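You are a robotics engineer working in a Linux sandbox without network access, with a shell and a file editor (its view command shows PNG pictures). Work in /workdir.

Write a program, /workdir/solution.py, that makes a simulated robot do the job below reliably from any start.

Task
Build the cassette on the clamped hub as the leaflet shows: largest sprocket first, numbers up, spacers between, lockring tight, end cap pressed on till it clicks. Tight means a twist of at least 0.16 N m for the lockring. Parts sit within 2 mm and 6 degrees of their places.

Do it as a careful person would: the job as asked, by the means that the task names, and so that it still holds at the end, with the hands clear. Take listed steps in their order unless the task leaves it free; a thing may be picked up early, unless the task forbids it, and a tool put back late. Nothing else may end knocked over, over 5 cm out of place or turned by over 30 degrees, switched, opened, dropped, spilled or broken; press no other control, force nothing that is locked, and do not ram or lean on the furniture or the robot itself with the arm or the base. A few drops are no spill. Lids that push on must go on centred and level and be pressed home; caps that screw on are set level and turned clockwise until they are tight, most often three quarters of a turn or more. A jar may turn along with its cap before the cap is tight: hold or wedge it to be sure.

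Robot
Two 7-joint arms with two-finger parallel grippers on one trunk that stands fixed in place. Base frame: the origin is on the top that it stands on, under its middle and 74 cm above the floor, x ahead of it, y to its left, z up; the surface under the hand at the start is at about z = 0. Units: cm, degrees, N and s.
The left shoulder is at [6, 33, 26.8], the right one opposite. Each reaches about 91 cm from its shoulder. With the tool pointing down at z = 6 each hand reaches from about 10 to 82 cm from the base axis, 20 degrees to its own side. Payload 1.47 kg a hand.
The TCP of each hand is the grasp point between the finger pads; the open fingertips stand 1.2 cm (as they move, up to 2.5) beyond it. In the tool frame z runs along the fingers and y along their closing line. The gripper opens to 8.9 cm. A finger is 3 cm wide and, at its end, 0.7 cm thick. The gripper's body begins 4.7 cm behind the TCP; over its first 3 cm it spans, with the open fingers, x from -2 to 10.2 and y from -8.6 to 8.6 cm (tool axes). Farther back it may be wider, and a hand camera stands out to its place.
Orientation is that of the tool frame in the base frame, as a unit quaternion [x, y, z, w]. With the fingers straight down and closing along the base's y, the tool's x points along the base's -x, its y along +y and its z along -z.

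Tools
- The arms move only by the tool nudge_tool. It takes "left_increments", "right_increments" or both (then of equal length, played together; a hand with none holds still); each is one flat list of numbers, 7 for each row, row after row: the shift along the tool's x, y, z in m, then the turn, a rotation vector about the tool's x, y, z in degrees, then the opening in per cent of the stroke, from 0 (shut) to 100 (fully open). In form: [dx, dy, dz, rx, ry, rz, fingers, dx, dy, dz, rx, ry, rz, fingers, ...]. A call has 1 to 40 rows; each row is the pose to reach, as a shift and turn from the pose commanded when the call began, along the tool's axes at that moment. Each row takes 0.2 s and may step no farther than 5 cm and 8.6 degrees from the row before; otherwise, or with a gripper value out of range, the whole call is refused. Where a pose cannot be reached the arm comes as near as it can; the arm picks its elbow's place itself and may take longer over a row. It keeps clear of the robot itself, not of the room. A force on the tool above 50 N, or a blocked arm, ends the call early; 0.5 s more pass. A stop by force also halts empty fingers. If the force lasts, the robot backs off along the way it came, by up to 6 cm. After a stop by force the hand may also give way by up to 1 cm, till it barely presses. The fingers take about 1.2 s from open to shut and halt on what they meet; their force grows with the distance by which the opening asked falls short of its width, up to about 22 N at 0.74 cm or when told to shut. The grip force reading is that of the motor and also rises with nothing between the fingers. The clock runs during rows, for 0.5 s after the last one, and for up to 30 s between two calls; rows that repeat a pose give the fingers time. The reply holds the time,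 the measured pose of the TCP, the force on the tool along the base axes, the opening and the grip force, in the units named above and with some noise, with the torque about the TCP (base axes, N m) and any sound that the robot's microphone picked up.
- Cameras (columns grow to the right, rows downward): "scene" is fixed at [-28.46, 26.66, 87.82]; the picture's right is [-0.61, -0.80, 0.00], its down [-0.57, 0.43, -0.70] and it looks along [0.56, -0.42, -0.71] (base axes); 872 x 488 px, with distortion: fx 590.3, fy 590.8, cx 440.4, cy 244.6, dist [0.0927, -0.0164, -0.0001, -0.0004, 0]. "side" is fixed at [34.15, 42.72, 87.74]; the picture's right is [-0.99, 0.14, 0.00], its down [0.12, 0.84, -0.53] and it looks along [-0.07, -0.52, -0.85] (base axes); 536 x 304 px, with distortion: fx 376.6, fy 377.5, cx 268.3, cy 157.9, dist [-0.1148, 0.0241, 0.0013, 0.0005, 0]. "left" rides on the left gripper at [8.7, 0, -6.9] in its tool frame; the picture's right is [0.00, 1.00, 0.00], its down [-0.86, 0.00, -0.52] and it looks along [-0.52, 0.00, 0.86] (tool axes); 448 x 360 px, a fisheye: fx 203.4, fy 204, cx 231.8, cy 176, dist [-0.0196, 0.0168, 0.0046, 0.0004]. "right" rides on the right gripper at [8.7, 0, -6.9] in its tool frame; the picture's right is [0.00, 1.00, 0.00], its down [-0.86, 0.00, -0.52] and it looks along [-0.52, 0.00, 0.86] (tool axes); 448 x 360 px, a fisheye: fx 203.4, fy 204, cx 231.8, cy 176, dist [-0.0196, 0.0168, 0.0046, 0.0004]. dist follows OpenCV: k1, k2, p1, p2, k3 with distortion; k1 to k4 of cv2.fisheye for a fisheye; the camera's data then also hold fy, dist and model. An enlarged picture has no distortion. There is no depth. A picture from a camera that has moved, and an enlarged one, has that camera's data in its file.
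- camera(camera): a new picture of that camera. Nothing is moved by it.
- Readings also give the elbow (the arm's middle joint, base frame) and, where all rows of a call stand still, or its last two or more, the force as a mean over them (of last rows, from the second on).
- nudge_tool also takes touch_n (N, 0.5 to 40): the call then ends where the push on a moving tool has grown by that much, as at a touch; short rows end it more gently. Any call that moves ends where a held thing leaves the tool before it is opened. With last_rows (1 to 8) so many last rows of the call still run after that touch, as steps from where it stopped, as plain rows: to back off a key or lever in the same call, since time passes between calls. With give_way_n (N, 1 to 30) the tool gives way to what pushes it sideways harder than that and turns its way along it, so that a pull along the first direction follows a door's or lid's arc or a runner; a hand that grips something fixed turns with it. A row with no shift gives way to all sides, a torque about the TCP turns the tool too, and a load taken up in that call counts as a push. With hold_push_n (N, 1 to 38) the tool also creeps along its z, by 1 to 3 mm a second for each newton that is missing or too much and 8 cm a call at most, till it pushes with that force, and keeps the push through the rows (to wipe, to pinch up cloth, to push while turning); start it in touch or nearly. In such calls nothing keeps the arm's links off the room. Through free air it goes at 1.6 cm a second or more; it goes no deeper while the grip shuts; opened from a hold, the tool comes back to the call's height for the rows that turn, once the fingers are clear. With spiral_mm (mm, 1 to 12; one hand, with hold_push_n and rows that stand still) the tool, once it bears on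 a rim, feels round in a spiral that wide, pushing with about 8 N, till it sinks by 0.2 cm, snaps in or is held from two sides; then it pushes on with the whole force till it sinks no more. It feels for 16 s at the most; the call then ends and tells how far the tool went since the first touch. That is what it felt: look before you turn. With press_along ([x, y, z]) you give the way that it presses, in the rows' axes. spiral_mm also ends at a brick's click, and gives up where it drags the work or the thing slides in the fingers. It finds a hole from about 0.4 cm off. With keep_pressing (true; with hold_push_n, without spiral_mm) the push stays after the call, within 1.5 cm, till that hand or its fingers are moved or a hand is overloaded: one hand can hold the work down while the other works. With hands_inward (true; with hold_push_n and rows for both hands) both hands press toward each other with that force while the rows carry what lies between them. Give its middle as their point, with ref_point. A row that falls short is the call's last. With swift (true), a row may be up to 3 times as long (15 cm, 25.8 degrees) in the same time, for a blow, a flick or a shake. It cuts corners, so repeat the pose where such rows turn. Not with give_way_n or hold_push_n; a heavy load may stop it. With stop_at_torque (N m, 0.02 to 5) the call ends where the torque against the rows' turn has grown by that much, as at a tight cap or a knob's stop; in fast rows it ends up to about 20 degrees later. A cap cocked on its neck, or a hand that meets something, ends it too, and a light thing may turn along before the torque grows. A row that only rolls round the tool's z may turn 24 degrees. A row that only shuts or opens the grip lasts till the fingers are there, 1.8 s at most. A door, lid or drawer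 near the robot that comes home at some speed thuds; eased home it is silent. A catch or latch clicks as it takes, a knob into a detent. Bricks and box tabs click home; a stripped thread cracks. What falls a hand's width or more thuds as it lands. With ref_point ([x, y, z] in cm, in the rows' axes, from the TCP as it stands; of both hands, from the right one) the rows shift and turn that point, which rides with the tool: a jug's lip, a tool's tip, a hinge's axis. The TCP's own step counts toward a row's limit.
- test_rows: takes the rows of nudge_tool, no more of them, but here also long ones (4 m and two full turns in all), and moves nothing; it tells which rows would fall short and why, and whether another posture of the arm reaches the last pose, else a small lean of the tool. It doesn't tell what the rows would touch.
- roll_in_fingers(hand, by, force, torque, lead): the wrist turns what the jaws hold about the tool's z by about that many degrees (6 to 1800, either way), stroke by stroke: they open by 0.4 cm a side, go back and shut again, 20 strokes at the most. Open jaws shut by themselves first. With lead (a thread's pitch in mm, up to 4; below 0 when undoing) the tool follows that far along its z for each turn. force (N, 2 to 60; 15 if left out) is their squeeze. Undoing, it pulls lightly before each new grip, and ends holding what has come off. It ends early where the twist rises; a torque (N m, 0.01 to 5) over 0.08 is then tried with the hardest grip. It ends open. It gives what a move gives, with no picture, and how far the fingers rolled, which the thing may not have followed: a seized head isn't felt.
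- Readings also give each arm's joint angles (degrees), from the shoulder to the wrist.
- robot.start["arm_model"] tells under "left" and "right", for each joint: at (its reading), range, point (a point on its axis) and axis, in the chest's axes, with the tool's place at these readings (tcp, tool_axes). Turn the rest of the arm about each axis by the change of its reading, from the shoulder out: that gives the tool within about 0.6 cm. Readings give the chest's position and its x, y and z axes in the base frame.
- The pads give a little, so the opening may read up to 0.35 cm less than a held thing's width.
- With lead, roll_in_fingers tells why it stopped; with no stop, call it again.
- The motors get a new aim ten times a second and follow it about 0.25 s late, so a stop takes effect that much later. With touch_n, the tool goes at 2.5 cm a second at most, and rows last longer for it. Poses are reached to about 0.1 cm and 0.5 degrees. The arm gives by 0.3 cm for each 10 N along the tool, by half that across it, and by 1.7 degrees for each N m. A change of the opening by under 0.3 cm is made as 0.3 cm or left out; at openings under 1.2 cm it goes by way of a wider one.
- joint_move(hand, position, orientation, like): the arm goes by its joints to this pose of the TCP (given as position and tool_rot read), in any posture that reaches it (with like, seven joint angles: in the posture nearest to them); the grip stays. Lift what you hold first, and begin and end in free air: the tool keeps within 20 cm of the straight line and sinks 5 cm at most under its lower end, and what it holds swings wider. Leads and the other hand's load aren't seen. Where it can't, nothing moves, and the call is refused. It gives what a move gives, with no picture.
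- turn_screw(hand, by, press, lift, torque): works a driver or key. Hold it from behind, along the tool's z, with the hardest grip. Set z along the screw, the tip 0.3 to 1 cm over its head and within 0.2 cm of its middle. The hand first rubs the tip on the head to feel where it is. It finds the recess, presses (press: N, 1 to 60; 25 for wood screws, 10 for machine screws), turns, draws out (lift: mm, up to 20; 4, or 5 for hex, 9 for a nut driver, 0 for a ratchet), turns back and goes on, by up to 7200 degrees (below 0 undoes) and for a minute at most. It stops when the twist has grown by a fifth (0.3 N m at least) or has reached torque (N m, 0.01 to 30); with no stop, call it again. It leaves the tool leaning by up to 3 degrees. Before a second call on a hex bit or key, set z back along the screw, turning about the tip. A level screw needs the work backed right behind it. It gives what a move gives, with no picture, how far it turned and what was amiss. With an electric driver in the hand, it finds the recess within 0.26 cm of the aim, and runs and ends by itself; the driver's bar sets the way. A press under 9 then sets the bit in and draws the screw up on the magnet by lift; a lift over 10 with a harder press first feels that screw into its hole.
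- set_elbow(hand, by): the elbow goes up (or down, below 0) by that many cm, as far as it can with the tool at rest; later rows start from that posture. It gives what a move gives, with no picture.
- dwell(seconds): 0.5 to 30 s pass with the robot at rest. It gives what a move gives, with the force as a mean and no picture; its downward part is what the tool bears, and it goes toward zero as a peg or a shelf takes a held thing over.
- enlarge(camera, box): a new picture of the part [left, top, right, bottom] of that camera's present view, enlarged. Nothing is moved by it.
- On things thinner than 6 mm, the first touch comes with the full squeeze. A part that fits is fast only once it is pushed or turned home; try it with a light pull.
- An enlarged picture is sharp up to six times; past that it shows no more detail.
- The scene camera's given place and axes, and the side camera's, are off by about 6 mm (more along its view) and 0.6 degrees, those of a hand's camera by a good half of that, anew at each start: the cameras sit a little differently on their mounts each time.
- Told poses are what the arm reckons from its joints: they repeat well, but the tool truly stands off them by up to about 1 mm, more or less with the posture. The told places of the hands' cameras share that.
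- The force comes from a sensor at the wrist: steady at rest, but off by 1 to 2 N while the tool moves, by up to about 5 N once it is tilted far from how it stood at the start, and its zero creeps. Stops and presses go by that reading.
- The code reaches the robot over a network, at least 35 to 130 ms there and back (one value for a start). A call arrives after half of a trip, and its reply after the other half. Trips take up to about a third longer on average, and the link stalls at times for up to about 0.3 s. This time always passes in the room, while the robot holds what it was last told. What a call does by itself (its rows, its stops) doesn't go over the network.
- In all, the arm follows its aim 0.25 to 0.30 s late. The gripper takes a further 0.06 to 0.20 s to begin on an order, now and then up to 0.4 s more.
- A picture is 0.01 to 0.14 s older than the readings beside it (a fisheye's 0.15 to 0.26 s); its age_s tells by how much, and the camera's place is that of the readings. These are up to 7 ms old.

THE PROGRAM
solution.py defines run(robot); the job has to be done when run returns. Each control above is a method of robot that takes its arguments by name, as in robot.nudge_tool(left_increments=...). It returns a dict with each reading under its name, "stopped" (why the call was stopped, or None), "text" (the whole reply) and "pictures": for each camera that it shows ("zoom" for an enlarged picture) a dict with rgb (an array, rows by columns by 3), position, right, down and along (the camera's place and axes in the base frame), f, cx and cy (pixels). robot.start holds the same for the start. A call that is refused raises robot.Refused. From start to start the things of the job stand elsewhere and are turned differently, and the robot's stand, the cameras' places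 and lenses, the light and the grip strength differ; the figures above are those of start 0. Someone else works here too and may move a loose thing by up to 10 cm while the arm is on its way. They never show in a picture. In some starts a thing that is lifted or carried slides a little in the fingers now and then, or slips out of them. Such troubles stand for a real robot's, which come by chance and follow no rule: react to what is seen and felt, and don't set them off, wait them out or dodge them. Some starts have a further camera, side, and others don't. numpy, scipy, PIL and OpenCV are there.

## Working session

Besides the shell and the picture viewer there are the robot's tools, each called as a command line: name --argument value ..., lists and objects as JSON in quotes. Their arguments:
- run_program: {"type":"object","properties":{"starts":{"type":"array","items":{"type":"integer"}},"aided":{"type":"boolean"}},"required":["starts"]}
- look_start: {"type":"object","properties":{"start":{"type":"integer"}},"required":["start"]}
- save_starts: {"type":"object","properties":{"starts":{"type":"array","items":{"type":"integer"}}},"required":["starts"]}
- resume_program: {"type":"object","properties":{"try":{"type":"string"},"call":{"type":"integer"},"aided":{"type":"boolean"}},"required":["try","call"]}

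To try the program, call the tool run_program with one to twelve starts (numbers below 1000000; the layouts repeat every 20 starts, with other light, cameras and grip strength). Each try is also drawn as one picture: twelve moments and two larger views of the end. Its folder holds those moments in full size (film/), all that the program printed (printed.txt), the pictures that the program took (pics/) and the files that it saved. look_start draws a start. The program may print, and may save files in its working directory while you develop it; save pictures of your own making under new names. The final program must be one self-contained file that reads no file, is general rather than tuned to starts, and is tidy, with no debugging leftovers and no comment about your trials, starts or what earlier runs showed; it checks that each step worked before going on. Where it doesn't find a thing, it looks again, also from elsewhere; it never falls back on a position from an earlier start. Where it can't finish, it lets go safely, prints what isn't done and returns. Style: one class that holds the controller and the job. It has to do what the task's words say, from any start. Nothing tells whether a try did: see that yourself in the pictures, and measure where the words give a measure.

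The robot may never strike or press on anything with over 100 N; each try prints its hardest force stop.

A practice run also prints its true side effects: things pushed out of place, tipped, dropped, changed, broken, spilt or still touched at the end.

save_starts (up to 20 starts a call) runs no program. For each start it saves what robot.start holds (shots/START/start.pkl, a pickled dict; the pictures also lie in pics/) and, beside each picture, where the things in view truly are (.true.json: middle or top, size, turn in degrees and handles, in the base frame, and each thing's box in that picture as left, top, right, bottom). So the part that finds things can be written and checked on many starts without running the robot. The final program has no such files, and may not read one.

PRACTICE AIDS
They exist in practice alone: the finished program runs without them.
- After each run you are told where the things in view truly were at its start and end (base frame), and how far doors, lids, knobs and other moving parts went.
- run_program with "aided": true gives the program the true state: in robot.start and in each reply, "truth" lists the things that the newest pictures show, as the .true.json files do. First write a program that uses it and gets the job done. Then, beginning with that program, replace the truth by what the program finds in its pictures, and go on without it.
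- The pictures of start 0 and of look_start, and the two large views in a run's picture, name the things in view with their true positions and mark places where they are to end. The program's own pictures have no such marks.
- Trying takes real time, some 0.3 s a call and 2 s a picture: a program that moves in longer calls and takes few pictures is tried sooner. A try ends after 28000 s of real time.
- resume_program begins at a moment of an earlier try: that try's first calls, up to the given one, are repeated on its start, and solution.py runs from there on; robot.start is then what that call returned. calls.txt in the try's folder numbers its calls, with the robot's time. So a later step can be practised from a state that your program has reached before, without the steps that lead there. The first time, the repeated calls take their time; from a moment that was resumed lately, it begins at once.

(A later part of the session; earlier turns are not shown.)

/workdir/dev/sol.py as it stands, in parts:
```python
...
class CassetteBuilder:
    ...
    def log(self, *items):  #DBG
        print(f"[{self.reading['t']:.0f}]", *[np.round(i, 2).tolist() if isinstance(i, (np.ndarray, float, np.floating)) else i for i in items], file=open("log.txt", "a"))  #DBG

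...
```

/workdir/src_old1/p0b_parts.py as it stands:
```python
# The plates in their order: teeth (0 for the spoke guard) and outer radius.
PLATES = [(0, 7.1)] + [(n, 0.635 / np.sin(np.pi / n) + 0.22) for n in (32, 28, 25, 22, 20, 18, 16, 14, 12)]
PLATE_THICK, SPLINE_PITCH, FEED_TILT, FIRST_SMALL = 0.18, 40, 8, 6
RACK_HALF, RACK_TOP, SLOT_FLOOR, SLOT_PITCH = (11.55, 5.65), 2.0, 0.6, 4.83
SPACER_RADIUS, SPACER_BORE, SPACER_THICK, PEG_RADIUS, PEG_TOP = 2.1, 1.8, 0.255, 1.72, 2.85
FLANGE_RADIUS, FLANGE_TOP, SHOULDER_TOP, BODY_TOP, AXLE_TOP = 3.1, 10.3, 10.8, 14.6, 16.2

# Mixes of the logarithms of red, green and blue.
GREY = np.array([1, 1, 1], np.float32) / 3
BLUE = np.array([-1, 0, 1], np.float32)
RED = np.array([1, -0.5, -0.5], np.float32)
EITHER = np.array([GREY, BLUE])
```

```bash
cd /workdir; cat src/p9_plate.py; cat dev/t43.py; cat dev/off.py
```

```text
    # ------------------------------------------------------------------ plates

    @staticmethod
    def bite(k):
        """How far from a plate's middle the TCP holds it: deep, but clear of the hub if the plate is fed that way."""
        return finger_reach(0) + (0.6 if k >= FIRST_SMALL else max(2.3, PLATES[k][1] - 4.5))

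    def pick_track(self, k, lean, flip):
        middle, plate = self.racked[k]
        face = plate[:, 2]
        rise = unit(UP - face * face[2])
        along = turn(face, lean) @ -rise
        grasp, clear = middle - along * self.bite(k), middle - along * (PLATES[k][1] + finger_reach(0) + 1.5)
        way = [clear - along * 3 - face * 6, clear, grasp, grasp + rise * 2.5, grasp + rise * 2.5 - along * 5.5]
        return [(p, tool_frame(along, flip * face)) for p in way]

    def feed_track(self, hand, k, bearing, flip):
        """The poses that hold a pinched plate over the hub from this side, numbers up, lower it and leave it."""
        along = turn(np.cross(heading(bearing), UP), 5 if k else 8) @ -heading(bearing)
        axes = tool_frame(along, flip * unit(UP - along * along[2]))
        heights = (22, 21) if k >= FIRST_SMALL else (20, FEED_DEPTH)
        high, low = (level(self.axis[hand], z) - along * self.bite(k) for z in heights)
        return [(high, axes), (low, axes), (low - along * 6, axes)]

    def mismatch(self, k, plate):
        """The turn that brings the notches of a plate with these axes over the splines."""
        return wrap(self.phase - bearing_of(plate[:, 0]), SPLINE_PITCH) if k else 0.0

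    def feeds(self, hand, k, flip, held):
        """The tracks that feed a plate with these axes in the tool frame, and what its notches make each one cost."""
        tracks = [self.feed_track(hand, k, bearing if hand == "left" else -bearing, flip) for bearing in FEED_BEARINGS]
        turns = np.array([self.mismatch(k, track[0][1] @ held) for track in tracks])
        return tracks, 60 * np.maximum(np.abs(turns) - 5, 0) * (k < FIRST_SMALL)

    def choose_pinch(self, k):
        """Sends a hand to the pinch that suits both the rack and the hub; gives the hand, the lean and the flip."""
        holds = [(lean, flip) for lean in range(-50, 51, 10) for flip in (1, -1)]
        tracks, extra = [self.pick_track(k, *hold) for hold in holds], {}
        for hand in HANDS:
            costs = {flip: self.costs(hand, self.feeds(hand, k, flip, LEVEL)[0], 1) for flip in (1, -1)}
            extra[hand] = np.array([
                2 * abs(lean) + (costs[flip] + self.feeds(hand, k, flip, track[0][1].T @ self.racked[k][1])[1]).min()
                for (lean, flip), track in zip(holds, tracks)])
        hand, n = self.send(tracks, 1.9, extra)
        self.log('hold', k, hand, holds[n])  #DBG
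        return hand, *holds[n]

    def sight_plate(self, hand, k):
        """Takes a last look at a racked plate, and forgets its place if it is not there.

        A plate that is gripped while it leans wedges in its slot, so the pose that is kept is the upright one.
        """
        middle, axes = self.racked.pop(k)
        middle, axes, share = self.standing_plate(self.snap(hand, middle, PLATES[k][1] + 2), k, middle, axes, 1.5)
        if share < (0.55 if k else 0.4):
            raise RuntimeError("the plate is not in its slot")
        righting = turn(np.cross(UP, axes[:, 2]), np.degrees(axes[2, 2]))
        height = middle[2] - (SLOT_FLOOR + RACK_TOP) / 2
        self.racked[k] = middle + (UP - UP @ righting) * height, righting @ axes

    def reslot(self, k):
        """Takes a small sprocket that is too near an arm's column by its rim and stands it two slots farther off."""
        across = rim_width(k)

        def track(lean, flip):
            middle, plate = self.racked[k]
            face = unit(plate[:, 2] * [1, 1, 0])
            along, low = (turn(np.cross(face, UP), lean) @ v for v in (-UP, -face))
            grasp = middle + along * (0.3 - finger_reach(across)) - low * 0.5
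            way = [-along * 8, -along * 5, ORIGIN, UP * 2.5, UP * 2.5 - face * 2 * SLOT_PITCH]
            return [(grasp + p, tool_frame(along, flip * np.cross(UP, face))) for p in way]

        holds = [(lean, flip) for lean in (45, 50, 55) for flip in (1, -1)]
        hand, n = self.send([track(*hold) for hold in holds], across + 1.2)
        self.sight_plate(hand, k)
        way, (middle, plate) = track(*holds[n]), self.racked[k]
        self.pick(hand, way, across - 0.5, across + 0.4)
        top, axes = way[-1]
        for aside in sorted(np.linspace(-0.28, 0.28, 9), key=abs):
            goal = top + plate[:, 2] * aside - UP * 2.5
            self.glide(hand, [(goal + UP * 2.2, axes), (goal, axes)], step=0.5, touch_n=4)
            if self.pose(hand)[0][2] < goal[2] + 0.9:
                break
        else:
            raise RuntimeError("the sprocket does not go into the other slot")
        self.let_go(hand, across + 1.2)
        self.shift(hand, -7 * axes[:, 2])
        self.racked[k] = middle + goal - way[2][0], plate

    def take_plate(self, k):
        """Pinches a plate and brings it over the hub; gives the hand and the plate's pose in its tool frame."""
        try:
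            hand, lean, flip = self.choose_pinch(k)
        except RuntimeError:
            if k < FIRST_SMALL or self.racked[k][0][0] > self.hub[0] - 3:
                raise
            self.reslot(k)
            hand, lean, flip = self.choose_pinch(k)
        self.sight_plate(hand, k)
        track = self.pick_track(k, lean, flip)
        offset, held = UP * self.bite(k), track[2][1].T @ self.racked[k][1]
        self.pick(hand, track, 0.04, 0.5)
        rim = heading(np.arange(0, 360, 30))[:, [0, 2, 1]] * (PLATES[k][1] - 1) + offset
        self.load[hand], self.carried = np.c_[rim, np.full(len(rim), 1.3)], k
        self.go(hand, *self.feeds(hand, k, flip, held))
        return hand, offset, held

    def plate_in_hand(self, viewer, hand, k, offset, held, rough):
        """Where a plate sits in a hand, as the viewer's camera sees it: its pose in the tool frame and the picture."""
        (p, axes), pinched_by = self.pose(hand), hand if hand != viewer else None
        for half, swing in ((0.2, 2), (1.2, 12), (3.2, 30))[rough:]:
            picture = self.snap(viewer, p + axes @ offset, PLATES[k][1] + max(1, half))
            middle, plate, _ = self.find_plate(picture, k, p + axes @ offset, axes @ held, half, swing, pinched_by)
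            middle, plate, share = self.find_plate(picture, k, middle, plate, 0.05, 0, pinched_by)
            self.log('in hand', k, 'slide', (middle - p) @ axes - offset, np.degrees(Rotation.from_matrix(axes.T @ plate @ held.T).as_rotvec()), share)  #DBG
            if share > 0.4:
                return (middle - p) @ axes, axes.T @ plate, picture
        raise RuntimeError("the plate does not show in the fingers")

    def release_plate(self, hand, k):
        self.let_go(hand, 0.8)
        self.shift(hand, self.aim[hand][1][:, 2] * (self.bite(k) - PLATES[k][1] - 3.6), step=1)

    def feed_plate(self, k, hand, offset, held):
        """Lines a pinched plate up under the other hand's camera, starts it on the splines and lets it slide."""
        viewer = OTHER[hand]
        self.shift(hand, -2.7 * UP, rest=0)
        self.grip(viewer, STROKE)
        self.look(viewer, level(self.axis[viewer], 36), self.axis[viewer])
        for n, twist in enumerate((0, *TWISTS)):
            offset, held, picture = self.plate_in_hand(viewer, hand, k, offset, held, rough=n == 0)
            axle, axes = self.find_axle(picture), self.pose(hand)[1]
            self.log('feed', k, self.pose(hand)[0] + axes @ offset - axle, self.mismatch(k, axes @ held))  #DBG
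            axes = turn(UP, self.mismatch(k, axes @ held) + twist) @ axes
            if n == 0:
                self.glide(hand, [(level(axle, 17.3) - axes @ offset, axes)], rest=0)
            self.glide(hand, [(level(axle, 15.2 if n else 15.7) - axes @ offset, axes)], touch_n=4)
            if n and self.thread(hand, offset, level(axle, FEED_DEPTH), axes, BODY_TOP - 0.25):
                break
            if n:
                self.glide(hand, [(level(axle, 15.7) - axes @ offset, axes)])
        else:
            raise RuntimeError("the plate does not go onto the splines")
        self.shift(hand, UP * (FEED_DEPTH - (self.aim[hand][0] + axes @ offset)[2]), rest=0)
        self.stacked[k] = bearing_of((axes @ held)[:, 0])
        self.release_plate(hand, k)
        self.shift(hand, 5 * UP, rest=0)

    def hand_over(self, k, giver, offset, held):
        """The other hand takes a pinched sprocket by its rim; gives the sprocket's pose in its tool frame."""
        hand, across = OTHER[giver], rim_width(k)
        self.shift(giver, -UP, rest=0)

        def track():
            p, axes = self.pose(giver)
            plate, away = axes @ held, bearing_of(held[2])
            tool = tool_frame(-plate[:, 2], plate @ heading(away + 90 - wrap(away, 360 / PLATES[k][0])))
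            return [(p + axes @ offset + plate[:, 2] * (finger_reach(across) + z), tool) for z in (5, 1.5, -0.35)]

        self.grip(hand, min(STROKE, across + 1.6))
        load, self.load[giver] = self.load[giver], NO_LOAD
        try:
            self.go(hand, [track()])
            for n in (1, 2):
                offset, held, _ = self.plate_in_hand(hand, giver, k, offset, held, rough=n == 1)
                self.glide(hand, track()[n:n + 1], touch_n=5)
            self.grip(hand, 0)
            if abs(self.width(hand) - across) > 0.45:
                self.grip(hand, min(STROKE, across + 1.6))
                raise RuntimeError("the second hand did not get the sprocket by its rim")
        finally:
            self.load[giver] = load
        (p, axes), (q, others) = self.pose(hand), self.pose(giver)
        self.release_plate(giver, k)
        self.park(giver)
        return (q + others @ offset - p) @ axes, axes.T @ others @ held

    def lower_plate(self, k, hand, offset, held):
        """Sets a sprocket that is held by its rim on the splines."""
        for n, twist in enumerate((0, *TWISTS)):
            with suppress(RuntimeError):
                offset, held, _ = self.plate_in_hand(hand, hand, k, offset, held, rough=False)
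            axis, plate = self.find_stack(hand), self.pose(hand)[1] @ held
            yaw = bearing_of(plate[:, 0]) + self.mismatch(k, plate)
            axes = turn(UP, yaw + twist) @ held.T
            self.glide(hand, [(level(axis, 15.2 if n else 17.0) - axes @ offset, axes)], touch_n=5)
            home, limit = axis + UP * (seat(k) - 0.3), axis[2] + seat(k) + min(0.5, BODY_TOP - 0.1 - seat(k))
            if n and self.thread(hand, offset, home, axes, limit) or n == len(TWISTS):
                break
            if n:
                self.glide(hand, [(level(axis, 17.0) - axes @ offset, axes)])
        self.stacked[k] = yaw
        self.let_go(hand, min(STROKE, rim_width(k) + 0.9))
        self.glide(hand, [(level(self.aim[hand][0], 22), axes)])

    def hub_tracks(self, hand, heights, bearings=range(0, 360, 20)):
        return [[(level(self.axis[hand], z), upright(b)) for z in heights] for b in bearings]

    def press(self, hand, top, opening, force=6, rub=None, bearings=range(0, 360, 20)):
        """Presses down with a fingertip on each side of the axle; gives how far above top the tips were stopped.

        rub is a shift and a twist through which the fingertips drag what they press on, with a wiggle at the end.
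        """
        self.park(OTHER[hand])
        self.grip(hand, opening)
        reach = finger_reach(opening)
        tracks = self.hub_tracks(hand, (22, max(16, top + 1) + reach, top + reach - 0.06 * force), bearings)
        track = tracks[self.go(hand, tracks)]
        self.glide(hand, track[1:2], rest=0)
        self.glide(hand, track[2:], step=0.4, touch_n=force)
        if rub is not None:
            p, axes = self.aim[hand]
            way = [(p + rub[0] + a / 5000 * heading(a), turn(UP, rub[1] + 3 * heading(a / 2)[1]) @ axes)
                   for a in range(0, 721, 40)]
            self.glide(hand, way, step=0.1, spin=2, hold_push_n=4)
            self.shift(hand, 0.5 * UP)
            self.glide(hand, [(level(self.aim[hand][0], track[2][0][2]), self.aim[hand][1])], step=0.3, touch_n=force)
        height = self.pose(hand)[0][2] - reach - top
        self.log('press', top, height, rub)  #DBG
        self.glide(hand, [(level(self.aim[hand][0], 20), self.aim[hand][1])])
        return height

    def plate_on_hub(self, hand, k):
        """How a plate lies on the hub: its middle from the axle's foot and its axes; None if it does not show."""
        self.grip(hand, STROKE)
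        self.look(hand, level(self.axis[hand], 36), self.axis[hand])
        picture = self.snap(hand, level(self.hub, seat(k)), PLATES[k][1] + 1.6)
        axle, flat = self.find_axle(picture), turn(UP, self.stacked[k])
        centred = [(level(axle, z), flat) for z in np.linspace(seat(k), BODY_TOP, 4)]
        hooked = [(level(axle, BODY_TOP - tilt / 60) + 0.8 * heading(a), turn(heading(a + 90), tilt) @ flat)
                  for a in range(0, 360, 30) for tilt in (10, 25)]
        for poses in (centred, hooked):
            middle, plate, share = max((self.find_plate(picture, k, *pose, 0.5, 20) for pose in poses), key=share_of)
            self.log('on hub', k, middle - level(axle, seat(k)), np.degrees(plate[:2, 2]), self.mismatch(k, plate), share)  #DBG
            if share > 0.35:
                return middle - axle, plate
        return None

    def seat_plate(self, hand, k):
        """Presses a plate home; where it stays high, drags it to where the camera says that it belongs."""
        top, rub = seat(k) + PLATE_THICK / 2, None
        for n in range(6):
            height = self.press(hand, top, 3.9 if k else 5.5, 6 + n, rub, range(70 * n, 70 * n + (60 if n else 360), 20))
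            if height < 0.14:
                return
            seen = self.plate_on_hub(hand, k)
            rub = (-level(seen[0], 0), self.mismatch(k, seen[1])) if seen else (ORIGIN, 12 * (-1) ** n)
            if height < 0.24 and np.linalg.norm(rub[0]) < (0.12 if k else 0.3) and abs(rub[1]) < 3:
                return
        raise RuntimeError("the plate does not go home")

    def fit_plate(self, k):
        hand = self.nearer_hand()
        if k not in self.stacked:
            if k not in self.racked:
                self.find_racked(list(islice(self.viewpoints(), 3)))
            if k not in self.racked:
                raise RuntimeError("the plate is not to be seen")
            giver, offset, held = self.take_plate(k)
            hand = OTHER[giver]
            if k < FIRST_SMALL:
                self.feed_plate(k, giver, offset, held)
            else:
                self.lower_plate(k, hand, *self.hand_over(k, giver, offset, held))
        self.racked.pop(k, None)
        self.seat_plate(hand, k)

    def nearer_hand(self):
        return min(HANDS, key=lambda hand: np.linalg.norm(self.pose(hand)[0] - self.hub))
from off import *
S=pickle.load(open('dev/sp.pkl','rb')); C={}
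def run(s,R,free,grain):
    if s['run'] not in C: C[s['run']]=state(s['run'],'left20')
    c=C[s['run']]
    if 'p' not in s: s['p']=pic(s['f'][1],s['hand'])
    top=s['top']; middle=c.axis[s['hand']]+np.array(s['stack'][:3])*[.5,.5,1]*(s['stack'][3]>.25)+UP*top
    picture=c.coarsened(s['p'],middle,grain); eye=c.eye(picture,middle)
    rim,heights=silhouette(circle(ORIGIN,R),.255,eye),np.linspace(top,AXLE_TOP,30); foot=rim.mean(1,keepdims=True)
    sight=foot+(eye-foot)*(heights[:,None]-top-foot[...,2:])/eye[2]
    shows=(np.linalg.norm(sight[...,:2],axis=2)>np.where(heights<BODY_TOP+.1,1.85,1.0)).all(1)
    if shows.sum()<5: return 0,9,shows.sum()
    seen,_,share=c.locate(picture,rim[shows],middle,LEVEL,GREY,.15,free=free,reach=[3])
    return share,np.linalg.norm((seen-middle)[:2]),seen[2]-middle[2]
good=[s for s in S if abs(s['dz'])<.1 and s['tilt']<2]
bad=[s for s in S if s['tilt']>2 and s['dz']>.5 or s['dz']<-.3 and s['share']<.6]
print(len(good),len(bad))
for R,free,grain in ((2.1,(0,1),.04),(2.07,(0,1),.04),(2.05,(0,1),.04),(2.06,(0,1),.03),(2.06,(0,1),.05)):
    g=np.array([run(s,R,free,grain) for s in good]); b=np.array([run(s,R,free,grain) for s in bad])
    print(R,free,grain,'good',np.sort(g[:,0])[:5],np.median(g[:,0]),'off',g[:,1].max().round(2),'bad',np.sort(b[:,0])[-6:],[(bad[i]['run'][-3:],bad[i]['t']) for i in np.argsort(b[:,0])[-3:]])
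import sys,glob,json,pickle,time,os; sys.path.insert(0,'/workdir/dev'); sys.path.insert(0,'/workdir'); os.chdir('/workdir')
os.system('cat src/p*.py > dev/sol.py')
from sol import *
from true import TRUE
from mont import mont
np.set_printoptions(precision=2,suppress=True,linewidth=200)
class Fake:
    class Refused(Exception): pass
    def __init__(s,n): s.start=pickle.load(open(f'shots/{n%20}/start.pkl','rb'))
def ctl(n=0):
    c=CassetteBuilder(Fake(n)); c.log=lambda *a: print(*[np.round(i,2) if isinstance(i,(float,np.ndarray)) else i for i in a]); return c
def pic(f,hand='left'):
    j=json.load(open(f[:-4]+'.json')); j['rgb']=cv2.imread(f)[:,:,::-1].copy(); p=CassetteBuilder.develop(hand,j); p['rgb']=j['rgb']; p['file']=f; return p
def files(d): return sorted(glob.glob(f'runs/{d}/pics/*_zoom.png'),key=lambda f:int(os.path.basename(f).split('_')[0]))
def draw(c,p,shapes,k=2,col=(0,255,0)):
    im=cv2.resize(p['rgb'][:,:,::-1],None,fx=k,fy=k,interpolation=cv2.INTER_CUBIC)
    for s in shapes:
        for a,b in (c.project(p,s)+.5)*k-.5:
            if np.isfinite([a,b]).all() and np.abs([a,b]).max()<1e4:
                a,b=a*.75+b*.25,a*.25+b*.75; cv2.line(im,tuple(int(v*16) for v in a),tuple(int(v*16) for v in b),col,1,cv2.LINE_AA,4)
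    return im
def state(run,name):
    s=pickle.load(open(f'runs/{run}/{name}.pkl','rb')); c=ctl(0); c.robot.start=s.pop('first'); c.__dict__.update(s); c.reading=s['last']; return c
def why(c,hand,track,width,n=150):
    for m,(p,ax) in enumerate(track):
        q=c.rng.uniform([-120, -70, -120, 40, -170, 0, -170], [120, 90, 120, 170, 170, 150, 170],(n,7))
        q,ok=c.inverse(hand,p,ax,q,50); q=q[ok]
        q=q[np.minimum(q - JOINT_RANGE[:, 0], JOINT_RANGE[:, 1] - q).min(1)>13] if len(q) else q
        if not len(q): print('  ',m,'no ik'); continue
        g=c.clearance(hand,q,width,m>0,REST); b=g.argmax(); ce,r,link=c.balls(hand,q[b],width); k=(link>=2)&((link<8)|(m==0))
        bx=[]
        for middle,axes,half in c.boxes:
            out=np.abs((ce[0,k]-middle)@axes)-half; bx.append((np.linalg.norm(np.maximum(out,0),axis=1)+np.minimum(out.max(1),0)-r[k]).min())
        print('  ',m,len(q),g[b].round(1),q[b].round(),'col',drum_gap(ce[:,link>=3],r[link>=3],COLUMNS).round(1),'drums',drum_gap(ce[:,k],r[k],c.drums()).round(1),'box',np.round(bx,1))

def at(d,t,n=1):
    """zoom pictures of a run taken at about time t"""
    T=[float(l.split()[1]) for l in open(f'runs/{d}/calls.txt') if 'enlarge' in l]; F=files(d)
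    return [f for f,x in zip(F,T) if t-1.0<x<t+1.0]
```

```bash
cd /workdir; ls runs | tr '\n' ' '; echo; for d in runs/036*; do echo "== $d"; cat $d/printed.txt | head -12 | cut -c1-160; done; cat lg.sh emb.sh; cat dev/xh.py; cat dev/x43.py
```

```text
002_start0 003_start0 004_start0 005_start0 006_start0 007_start0 008_start0 009_start0 010_start0 011_start0 012_start0 013_start0 014_start0 014_start16 014_start3 014_start4 015_start0 016_start0 017_start0 018_start0 019_start0 019_start4 020_start4 021_start4 022_start0 023_start0 024_start0 025_start0 026_start0 027_start0 028_start0 029_start0 030_start0 031_start0 032_start0 033_start101 033_start104 034_start104 035_start0 036_start200 036_start201 036_start202 036_start203 036_start204 036_start205 036_start206 036_start207 036_start208 036_start209 036_start210 036_start211 037_start201 037_start202 037_start205 037_start206 037_start207 037_start209 037_start210 037_start211 037_start212 037_start214 037_start215 037_start216 038_start200 039_start200 040_start200 041_start200 042_start200 042_start201 042_start204 042_start210 042_start212 042_start213 042_start214 042_start215 042_start216 042_start217 042_start218 042_start219 
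== runs/036_start200
18-tooth sprocket: the plate does not show in the fingers
12-tooth sprocket: neither arm can get to its work
12-tooth sprocket: neither arm can get to its work
12-tooth sprocket: neither arm can get to its work
12-tooth sprocket: neither arm can get to its work
12-tooth sprocket: neither arm can get to its work
12-tooth sprocket: neither arm can get to its work
Not done: 12-tooth sprocket, lockring, end cap
== runs/036_start201
32-tooth sprocket: the plate does not show in the fingers
32-tooth sprocket: the plate is not in its slot
32-tooth sprocket: the plate is not in its slot
32-tooth sprocket: the plate is not in its slot
32-tooth sprocket: the plate is not in its slot
32-tooth sprocket: the plate is not in its slot
Not done: 32-tooth sprocket, spacer 1, 28-tooth sprocket, spacer 2, 25-tooth sprocket, spacer 3, 22-tooth sprocket, spacer 4, 20-tooth sprocket, spacer 5, 18-to
== runs/036_start202
spoke guard: the plate is not in its slot
spoke guard: the plate is not in its slot
32-tooth sprocket: the plate does not show in the fingers
32-tooth sprocket: the plate is not in its slot
32-tooth sprocket: the plate is not in its slot
32-tooth sprocket: the plate is not to be seen
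32-tooth sprocket: the plate is not to be seen
32-tooth sprocket: the plate is not in its slot
Not done: 32-tooth sprocket, spacer 1, 28-tooth sprocket, spacer 2, 25-tooth sprocket, spacer 3, 22-tooth sprocket, spacer 4, 20-tooth sprocket, spacer 5, 18-to
== runs/036_start203
14-tooth sprocket: the plate is not in its slot
14-tooth sprocket: the plate is not in its slot
14-tooth sprocket: the plate is not in its slot
14-tooth sprocket: the plate is not in its slot
14-tooth sprocket: the plate is not in its slot
14-tooth sprocket: the plate is not in its slot
Not done: 14-tooth sprocket, spacer 8, 12-tooth sprocket, lockring, end cap
== runs/036_start204
spoke guard: the right hand has lost its part
spoke guard: the plate is not in its slot
spoke guard: the plate is not in its slot
spoke guard: the plate is not in its slot
spoke guard: the plate is not in its slot
spoke guard: the plate is not in its slot
Not done: spoke guard, 32-tooth sprocket, spacer 1, 28-tooth sprocket, spacer 2, 25-tooth sprocket, spacer 3, 22-tooth sprocket, spacer 4, 20-tooth sprocket, sp
== runs/036_start205
22-tooth sprocket: the plate does not go onto the splines
16-tooth sprocket: the plate does not go home
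16-tooth sprocket: the plate does not go home
end cap: the left hand has lost its part
The cassette is built.
== runs/036_start206
The cassette is built.
== runs/036_start207
14-tooth sprocket: the plate does not show in the fingers
12-tooth sprocket: the plate does not show in the fingers
The cassette is built.
== runs/036_start208
spacer 4: the spacer is not where it was seen
spacer 4: the spacer does not go home
20-tooth sprocket: the plate is not in its slot
20-tooth sprocket: the plate is not in its slot
20-tooth sprocket: the plate is not in its slot
20-tooth sprocket: the plate is not in its slot
20-tooth sprocket: the plate is not in its slot
20-tooth sprocket: the plate is not in its slot
Not done: 20-tooth sprocket, spacer 5, 18-tooth sprocket, spacer 6, 16-tooth sprocket, spacer 7, 14-tooth sprocket, spacer 8, 12-tooth sprocket, lockring, end c
== runs/036_start209
12-tooth sprocket: the plate does not show in the fingers
The cassette is built.
== runs/036_start210
spacer 5: the left arm cannot get to its work
18-tooth sprocket: the plate does not go home
18-tooth sprocket: the plate does not go home
18-tooth sprocket: the plate does not go home
18-tooth sprocket: the plate does not go home
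18-tooth sprocket: the plate does not go home
18-tooth sprocket: the plate does not go home
Not done: 18-tooth sprocket, spacer 6, 16-tooth sprocket, spacer 7, 14-tooth sprocket, spacer 8, 12-tooth sprocket, lockring, end cap
== runs/036_start211
14-tooth sprocket: the plate does not show in the fingers
14-tooth sprocket: the plate does not show in the fingers
The cassette is built.
#!/bin/bash
# compact log of a run: lg.sh dir [from-regex] [lines]
sed -n "/${2:-.}/,\$p" runs/$1/log.txt | grep -v '] jm' | awk '!/glide/ || /stopped|sound|reach/' | sed -E "s/np.float64//g; s/, \[[0-9.]+, [0-9.]+, 0\.[23]\]\)/)/g; s/stopped in row ([0-9]+) .*/STOP\1/; s/sprocket //g" | cut -c1-${4:-210} | head -${3:-70}
#!/bin/bash
# emb.sh run name -> dev/state.py, prints the call number
python3 - "$@" <<'P'
import sys,pickle,base64
d,n=sys.argv[1:3]; b=open(f'runs/{d}/{n}.pkl','rb').read(); s=pickle.loads(b)
open('dev/state.py','w').write(f"\nimport base64,pickle\nSTATE={base64.b64encode(b)!r}\ndef restore(robot):\n    s=pickle.loads(base64.b64decode(STATE)); first=s.pop('first'); now=robot.start\n    class R:\n        def __getattr__(_,k): return first if k=='start' else getattr(robot,k)\n    c=CassetteBuilder(R()); c.__dict__.update(s); c.reading=now if 'left_position' in now else s['last']; return c\n")
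L=[l.split() for l in open(f'runs/{d}/calls.txt')]
print([l for l in L if abs(float(l[1])-s['last']['t'])<.16])
P

HUBS={0:(26,-9),1:(31,11),2:(26,1),3:(26,-4),4:(36,16),5:(31,-9),6:(36,16),7:(36,16),8:(26,1),9:(31,11),10:(36,6),11:(36,6),12:(36,-4),13:(26,-4),14:(36,16),15:(31,11),16:(36,-14),17:(31,1),18:(36,16),19:(31,-4)}
import pickle,os
def save(c,name):
    d={k:v for k,v in c.__dict__.items() if k not in ('robot','reading','log')}
    d['last']={k:v for k,v in c.reading.items() if k not in ('pictures','truth')}; d['first']={**d['last'],'pictures':{h:{**c.robot.start['pictures'][h],'rgb':np.zeros((360,448,0),np.uint8)} for h in HANDS}}
    pickle.dump(d,open(name+'.pkl','wb'))
def truth(c,tag=''):
    r=c.robot.camera(camera='scene')
    T=r.get('truth',[])
    c.log('TRUTH',tag,' '.join(f"{t['centre'][2]}"+(f"(d{np.linalg.norm(np.array(t['centre'][:2])-c.hub[:2]):.1f},t{t['tilt']})" if t['tilt']>1 or np.linalg.norm(np.array(t['centre'][:2])-c.hub[:2])>.17 else '') for t in sorted(T,key=lambda t:t['centre'][2]) if np.linalg.norm(np.array(t['centre'][:2])-c.hub[:2])<5))
    return T
def prep(robot,s):
    c=CassetteBuilder(robot); W={}
    for h,y in (('left',12),('right',-12)):
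        c.park(OTHER[h]); eye=np.array([27,y,47.]); c.look(h,eye,level(eye,0)); W[h]=[c.snap(h,level(eye,0),60)]
    c.hub=np.array([*HUBS[s],0.]); c.boxes=c.room(c.hub)
    c.racked={k:(np.array(m),np.array(n)) for k,(m,n) in TRUE[s]['plates'].items()}
    for h in ('right','left'): c.calibrate(h,W[h])
    c.hub=(c.axis['left']+c.axis['right'])/2
    return c
class Stress(CassetteBuilder):
    bias=None
    def miss(self): return ORIGIN if self.bias is None else self.bias
    def thread(self,hand,offset,place,axes,limit,force=6):
        if self.bias is None: return super().thread(hand,offset,place,axes,limit,force)
        self.glide(hand,[(level(place,15.0)-axes@offset,axes)],step=.2,touch_n=4); self.bias=None; return True
    def spacer_seated(self,hand,top):
        r=super().spacer_seated(hand,top)
        T=self.robot.camera(camera=hand).get('truth',[])
        S=[t for t in T if 'spacer' in t['name'] and np.linalg.norm(np.array(t['centre'][:2])-self.hub[:2])<4]
        if S:
            t=max(S,key=lambda t:t['centre'][2]); self.log('VERDICT',bool(r),'dz',t['centre'][2]+.13-top,'tilt',t['tilt'],'n',len(S))
        return r
    def fit_spacer(self,k):
        if k in self.plan:
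            self.plan.remove(k); self.bias=heading(self.dice.uniform(0,360))*self.dice.choice([.1,.15,.25,.4]); self.log('BIAS',k,self.bias)
        super().fit_spacer(k)
    def round_in_hand(self,hand,name,offset,held):
        return super().round_in_hand(hand,name,offset,held)
    def take_round(self,name,tops):
        r=super().take_round(name,tops)
        if self.drop and name=='pegged spacer' and len(self.stacked)==self.drop:
            self.drop=0; hand=r[0]; self.spacers=tops
            d=unit((self.aim[hand][0]-self.hub)*[1,1,0]); self.shift(hand,heading(self.dice.uniform(90,270))*self.dice.uniform(0,7)+UP*2)
            self.let_go(hand,5.2); self.log('DROPPED',self.pose(hand)[0]); self.keep=list(tops); raise RuntimeError('dropped')
        return r
def run(robot):
    c=Stress(robot); c.dice=np.random.default_rng(int(abs(robot.start['left_position'][0]*1000+robot.start['right_position'][1]*77)))
    c.plan=[int(c.dice.integers(1,4)),int(c.dice.integers(4,7)),7,8]; c.drop=int(c.dice.choice([0,6,7]))
    ck=c.checkpoint; c.build()
```

```bash
cd /workdir; grep -H LOST runs/03[3-9]*/log.txt runs/04*/log.txt | cut -c1-230; grep -n '"spacer":' src_036/p0b_parts.py; for d in runs/037*; do echo "== $d: $(tail -1 $d/log.txt | cut -c1-8) $(cat $d/printed.txt | head -3 | cut -c1-90 | tr '\n' ';')"; done
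```

```text
runs/036_start202/log.txt:[227] LOST left [29.69, 6.43, 23.89] 0.0 stopped (left hand): the held thing left the tool; the commanded pose is now the measured one heard: thud
runs/036_start204/log.txt:[73] LOST right [48.04, -8.36, 22.12] 0.0 stopped in row 7 (right hand): the held thing left the tool; the commanded pose is now the measured one 
runs/036_start205/log.txt:[1853] LOST left [21.86, -10.22, 3.52] 0.0 None 
runs/037_start206/log.txt:[277] LOST left [35.59, 15.94, 20.29] 2.48 stopped in row 2 (left hand): the held thing left the tool; the commanded pose is now the measured one heard: thud
runs/037_start211/log.txt:[354] LOST left [18.6, -9.49, 5.15] 2.35 stopped in row 3 (left hand): the held thing left the tool; the commanded pose is now the measured one 
runs/037_start211/log.txt:[377] LOST left [20.46, -10.6, 2.57] 0.0 stopped in row 1 (left hand): the held thing left the tool; the commanded pose is now the measured one 
runs/037_start214/log.txt:[329] LOST left [16.84, -14.21, 2.88] 0.0 stopped in row 1 (left hand): the held thing left the tool; the commanded pose is now the measured one 
runs/037_start214/log.txt:[390] LOST left [15.58, -8.24, 2.9] 0.0 None 
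runs/037_start214/log.txt:[412] LOST left [17.21, -8.72, 2.77] 0.0 None 
runs/037_start214/log.txt:[434] LOST left [17.52, -7.28, 3.05] 0.0 stopped in row 1 (left hand): the held thing left the tool; the commanded pose is now the measured one 
runs/037_start216/log.txt:[280] LOST left [17.02, -14.07, 2.7] 0.0 None 
17:ROUND = {"spacer": (SPACER_RADIUS, SPACER_BORE, 0.2, GREY, PEG_TOP, 1.1),
== runs/037_start201: [279] gl 
== runs/037_start202: [363] gl spoke guard: the plate is not in its slot;
== runs/037_start205: [341] gl spoke guard: the plate is not in its slot;
== runs/037_start206: [318] dr 
== runs/037_start207: [345] dr 
== runs/037_start209: [283] gl 
== runs/037_start210: [340] dr 
== runs/037_start211: [408] gl 
== runs/037_start212: [254] jm spoke guard: the plate is not in its slot;spoke guard: the plate is not in its slot;spoke guard: the plate is not in its slot;
== runs/037_start214: [436] gl 
== runs/037_start215: [290] gl 
== runs/037_start216: [327] dr 
```

```bash
cd /workdir; python3 - <<'P'
import glob,re,ast,numpy as np
for f in sorted(glob.glob('runs/036*/log.txt')+glob.glob('runs/037*/log.txt')+glob.glob('runs/042*/log.txt')):
    out=[]
    for l in open(f):
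        m=re.match(r'\[(\d+)\] in hand (.*?) slide (\[.*?\]) (\[.*?\]) ([\d.]+)',l)
        if m:
            s=np.array(ast.literal_eval(m[3]))
            if np.linalg.norm(s)>.38 and float(m[5])>.4: out.append(f"{m[1]}:{m[2]}{s.round(1).tolist()}")
    print(f[5:17],' '.join(out)[:260])
P
```

```text
036_start200 517:5[-0.0, 0.0, 0.6]
036_start201 
036_start202 171:0[0.0, -0.1, 0.4]
036_start203 
036_start204 
036_start205 
036_start206 127:1[0.7, -0.0, 0.3] 223:2[-0.6, -0.0, 0.4] 827:spacer[-0.2, 0.0, -0.3]
036_start207 
036_start208 257:2[-1.0, 0.1, 0.3]
036_start209 
036_start210 463:spacer[0.1, -0.2, -0.5]
036_start211 
037_start201 
037_start202 136:0[0.1, -0.1, 0.5]
037_start205 
037_start206 226:spacer[-0.0, 0.2, -0.6]
037_start207 
037_start209 
037_start210 134:1[-0.4, -0.0, 0.3]
037_start211 
037_start212 
037_start214 
037_start215 
037_start216 
042_start200 89:0[-0.2, 0.1, 0.4] 725:6[0.1, 0.0, 1.0]
042_start201 1011:4[0.5, -0.0, 0.1]
042_start204 
042_start210 165:1[0.5, 0.1, 0.5] 512:spacer[0.2, 0.1, -0.6] 898:7[-0.3, 0.0, 0.4]
042_start212 238:2[0.4, -0.0, 0.7] 320:3[0.2, -0.0, 1.1]
042_start213 
042_start214 
042_start215 
042_start216 
042_start217 
042_start218 85:0[-0.2, 0.1, 1.1] 190:spacer[-0.1, 0.0, -0.4]
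042_start219 
```

```bash
cd /workdir; for a in "042_start210 49[0-9]\\]|50[0-9]\\]" "042_start218 17[0-9]\\]|18[0-9]\\]" "036_start210 44[5-9]\\]|45[0-9]\\]"; do set -- $a; echo "== $1"; grep -E -A26 -m1 "^\[($2)" runs/$1/log.txt | grep -v '] jm' | sed -E "s/np.float64//g; s/stopped in row ([0-9]+) .*/STOP\1/" | cut -c1-150 | head -24; done
```

```text
== 042_start210
[491] glide left [25.55, 46.69, 44.29] err [-0.04, 0.04, -0.05] w 5.21 F [0.3, -0.5, -0.7]  []
[495] glide left [34.49, 18.55, 12.53] err [0.03, -0.02, -0.03] w 5.21 F [0.4, -0.2, -0.4]  []
[496] glide left [34.49, 18.55, 8.53] err [-0.07, -0.05, -0.02] w 5.21 F [0.3, -0.5, -0.3]  []
[497] take pegged spacer left 0 140 [34.63, 18.49, 2.75] [0.14, -0.06, -0.1] 0.9
[497] glide left [34.63, 18.49, 8.42] err [0.0, -0.06, 0.01] w 5.21 F [0.3, -0.4, -0.6]  []
[498] glide left [34.63, 18.49, 4.42] err [0.01, -0.01, -0.05] w 5.21 F [0.2, -0.1, -0.6]  []
[501] glide left [34.63, 18.49, 4.42] err [0.0, -0.02, -0.01] w 4.13 F [0.0, -0.4, -0.2]  []
[502] glide left [34.63, 18.49, 5.42] err [-0.03, -0.01, -0.0] w 4.13 F [0.2, -0.3, -0.8]  []
[503] glide left [34.63, 18.49, 5.92] err [-0.03, -0.02, 0.01] w 4.13 F [0.2, -0.3, -0.9]  []
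[505] glide left [34.63, 18.49, 9.92] err [-0.02, -0.06, 0.05] w 4.13 F [0.3, -0.5, -0.8]  []
[509] glide left [35.89, 5.97, 22.28] err [0.02, -0.03, -0.02] w 4.13 F [0.6, -0.3, -0.7]  []
[511] glide left [35.89, 5.97, 19.78] err [-0.05, -0.03, 0.01] w 4.13 F [0.6, -0.5, -0.4]  []
[512] in hand spacer slide [0.2, 0.1, -0.56] [-0.71, 0.65] 0.88
[512] stack [0.05, 0.01, 0.09] 0.44
[512] glide left [35.94, 5.69, 16.41] err [-0.03, -0.01, 0.01] w 4.13 F [0.3, -0.7, -0.6]  []
[513] glide left [35.94, 5.69, 13.94] err [0.01, 0.01, 0.55] w 4.13 F [-0.2, -0.4, 0.3] STOP13
[517] thread [0.0, 0.02, 0.55] 0.6
[517] thread [0.0, 0.02, 0.55] 0.6
[517] glide left [35.95, 5.7, 14.49] err [0.0, 0.0, -0.01] w 5.09 F [0.1, -0.8, -0.5]  []
[518] glide left [35.95, 5.7, 20.5] err [-0.04, -0.06, -0.04] w 5.09 F [0.3, -0.6, -0.7]  []
[519] stack [0.01, -0.01, 0.06] 0.44
[519] spacer seated 12.1 [-0.11, 0.01, 0.0] 28 0.93
[519] VERDICT True dz 0.22 tilt 0 n 4
== 042_start218
[173] glide left [44.91, 28.91, 12.53] err [0.03, 0.02, -0.04] w 5.2 F [0.2, 0.4, -0.3]  []
[174] glide left [44.91, 28.91, 8.53] err [-0.01, 0.01, 0.03] w 5.2 F [0.1, 0.3, -0.4]  []
[175] take pegged spacer left 0 40 [45.03, 28.85, 2.84] [0.12, -0.06, -0.01] 0.9
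[175] glide left [45.03, 28.85, 8.52] err [-0.01, -0.05, 0.02] w 5.2 F [0.0, 0.3, -0.3]  []
[176] glide left [45.03, 28.85, 4.52] err [0.01, 0.04, 0.04] w 5.2 F [0.1, 0.4, -0.2]  []
[179] glide left [45.03, 28.85, 4.52] err [0.0, 0.05, 0.05] w 4.11 F [-0.1, 0.3, 0.2]  []
[180] glide left [45.03, 28.85, 5.52] err [0.01, 0.06, 0.03] w 4.11 F [0.1, 0.3, -0.5]  []
[182] glide left [45.03, 28.85, 6.02] err [0.03, -0.03, -0.03] w 4.11 F [0.1, 0.2, -0.4]  []
[183] glide left [45.03, 28.85, 10.02] err [-0.03, 0.02, 0.04] w 4.11 F [0.0, 0.2, -0.6]  []
[188] glide left [35.88, 16.06, 22.28] err [0.07, -0.02, 0.04] w 4.11 F [0.0, 0.4, -0.5]  []
[189] glide left [35.88, 16.06, 19.78] err [-0.01, -0.02, 0.03] w 4.11 F [0.0, 0.4, -0.2]  []
[190] in hand spacer slide [-0.08, 0.01, -0.42] [-1.28, -0.56] 0.91
[190] stack [0.11, 0.01, 0.12] 0.6
[190] glide left [35.94, 16.1, 16.56] err [0.0, 0.02, -0.06] w 4.11 F [0.0, 0.1, -0.2]  []
[192] glide left [35.94, 16.1, 13.07] err [0.08, 0.01, 0.33] w 4.11 F [-0.4, 0.6, 0.5] STOP19
[196] thread [0.08, 0.01, 0.33] 0.6
[196] thread [0.08, 0.01, 0.33] 0.6
[196] glide left [36.02, 16.11, 13.4] err [0.0, 0.01, -0.01] w 5.12 F [0.2, 0.4, -0.3]  []
[197] glide left [36.02, 16.11, 20.5] err [-0.05, 0.07, -0.04] w 5.12 F [-0.3, 0.3, -0.4]  []
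[199] stack [0.09, 0.0, 0.1] 0.64
[199] spacer seated 11.24 [-0.0, 0.02, -0.0] 28 0.86
[199] VERDICT True dz -0.01 tilt 0 n 1
[199] STEP 28-tooth sprocket
[199] send {'left': 118, 'right': 139}
== 036_start210
[445] glide left [25.55, 46.69, 44.29] err [0.03, 0.03, 0.02] w 5.21 F [0.3, -0.1, -0.6]  []
[450] glide left [29.12, -6.38, 12.13] err [0.03, -0.02, 0.0] w 5.21 F [0.1, -0.3, -0.6]  []
[451] glide left [29.12, -6.38, 8.13] err [0.02, -0.03, 0.02] w 5.21 F [0.2, -0.3, -0.5]  []
[452] take spacer left 0 200 [29.13, -6.36, 2.69] [0.01, 0.02, -0.16] 0.92
[452] glide left [29.13, -6.36, 7.96] err [0.02, -0.03, -0.04] w 5.21 F [0.4, -0.1, -0.7]  []
[453] glide left [29.13, -6.36, 3.96] err [-0.03, 0.0, 0.02] w 5.21 F [0.5, -0.2, -0.4]  []
[455] glide left [29.13, -6.36, 3.96] err [-0.03, 0.0, 0.03] w 4.13 F [0.4, 0.0, -0.1]  []
[457] glide left [29.13, -6.36, 9.46] err [0.05, -0.02, -0.01] w 4.13 F [0.4, -0.3, -0.5]  []
[461] glide left [35.9, 5.95, 21.88] err [0.02, 0.02, 0.01] w 4.13 F [0.5, -0.3, -0.7]  []
[462] glide left [35.9, 5.95, 19.38] err [0.02, 0.05, -0.02] w 4.13 F [0.3, -0.4, -0.7]  []
[463] in hand spacer slide [0.1, -0.15, -0.49] [-1.97, -3.29] 0.86
[463] stack [0.02, -0.04, 0.06] 0.44
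[463] glide left [35.86, 6.12, 16.07] err [0.01, -0.05, -0.02] w 4.13 F [0.2, -0.2, -0.4]  []
[465] glide left [35.86, 6.12, 14.46] err [0.02, 0.04, 0.31] w 4.13 F [0.1, 0.0, 0.3] STOP10
[467] thread [0.02, 0.04, 0.31] 0.6
[467] thread [0.02, 0.04, 0.31] 0.6
[467] glide left [35.88, 6.16, 14.77] err [-0.01, 0.0, -0.02] w 5.09 F [0.1, -0.4, -0.6]  []
[468] glide left [35.88, 6.16, 20.5] err [-0.03, 0.01, -0.04] w 5.09 F [0.3, -0.1, -0.6]  []
[469] glide left [35.88, 6.16, 20.5] err [-0.03, 0.01, -0.05] w 3.79 F [0.3, -0.2, -0.5]  []
[472] glide left [35.9, 5.95, 22.0] err [0.04, -0.02, -0.02] w 3.79 F [0.5, -0.5, -0.5]  []
[472] glide left [35.9, 5.95, 18.42] err [0.01, -0.04, 0.02] w 3.79 F [0.2, -0.1, -0.1]  []
[474] glide left [35.9, 5.95, 14.6] err [0.09, -0.04, 0.32] w 3.79 F [-0.5, 0.5, 1.2] STOP11
```

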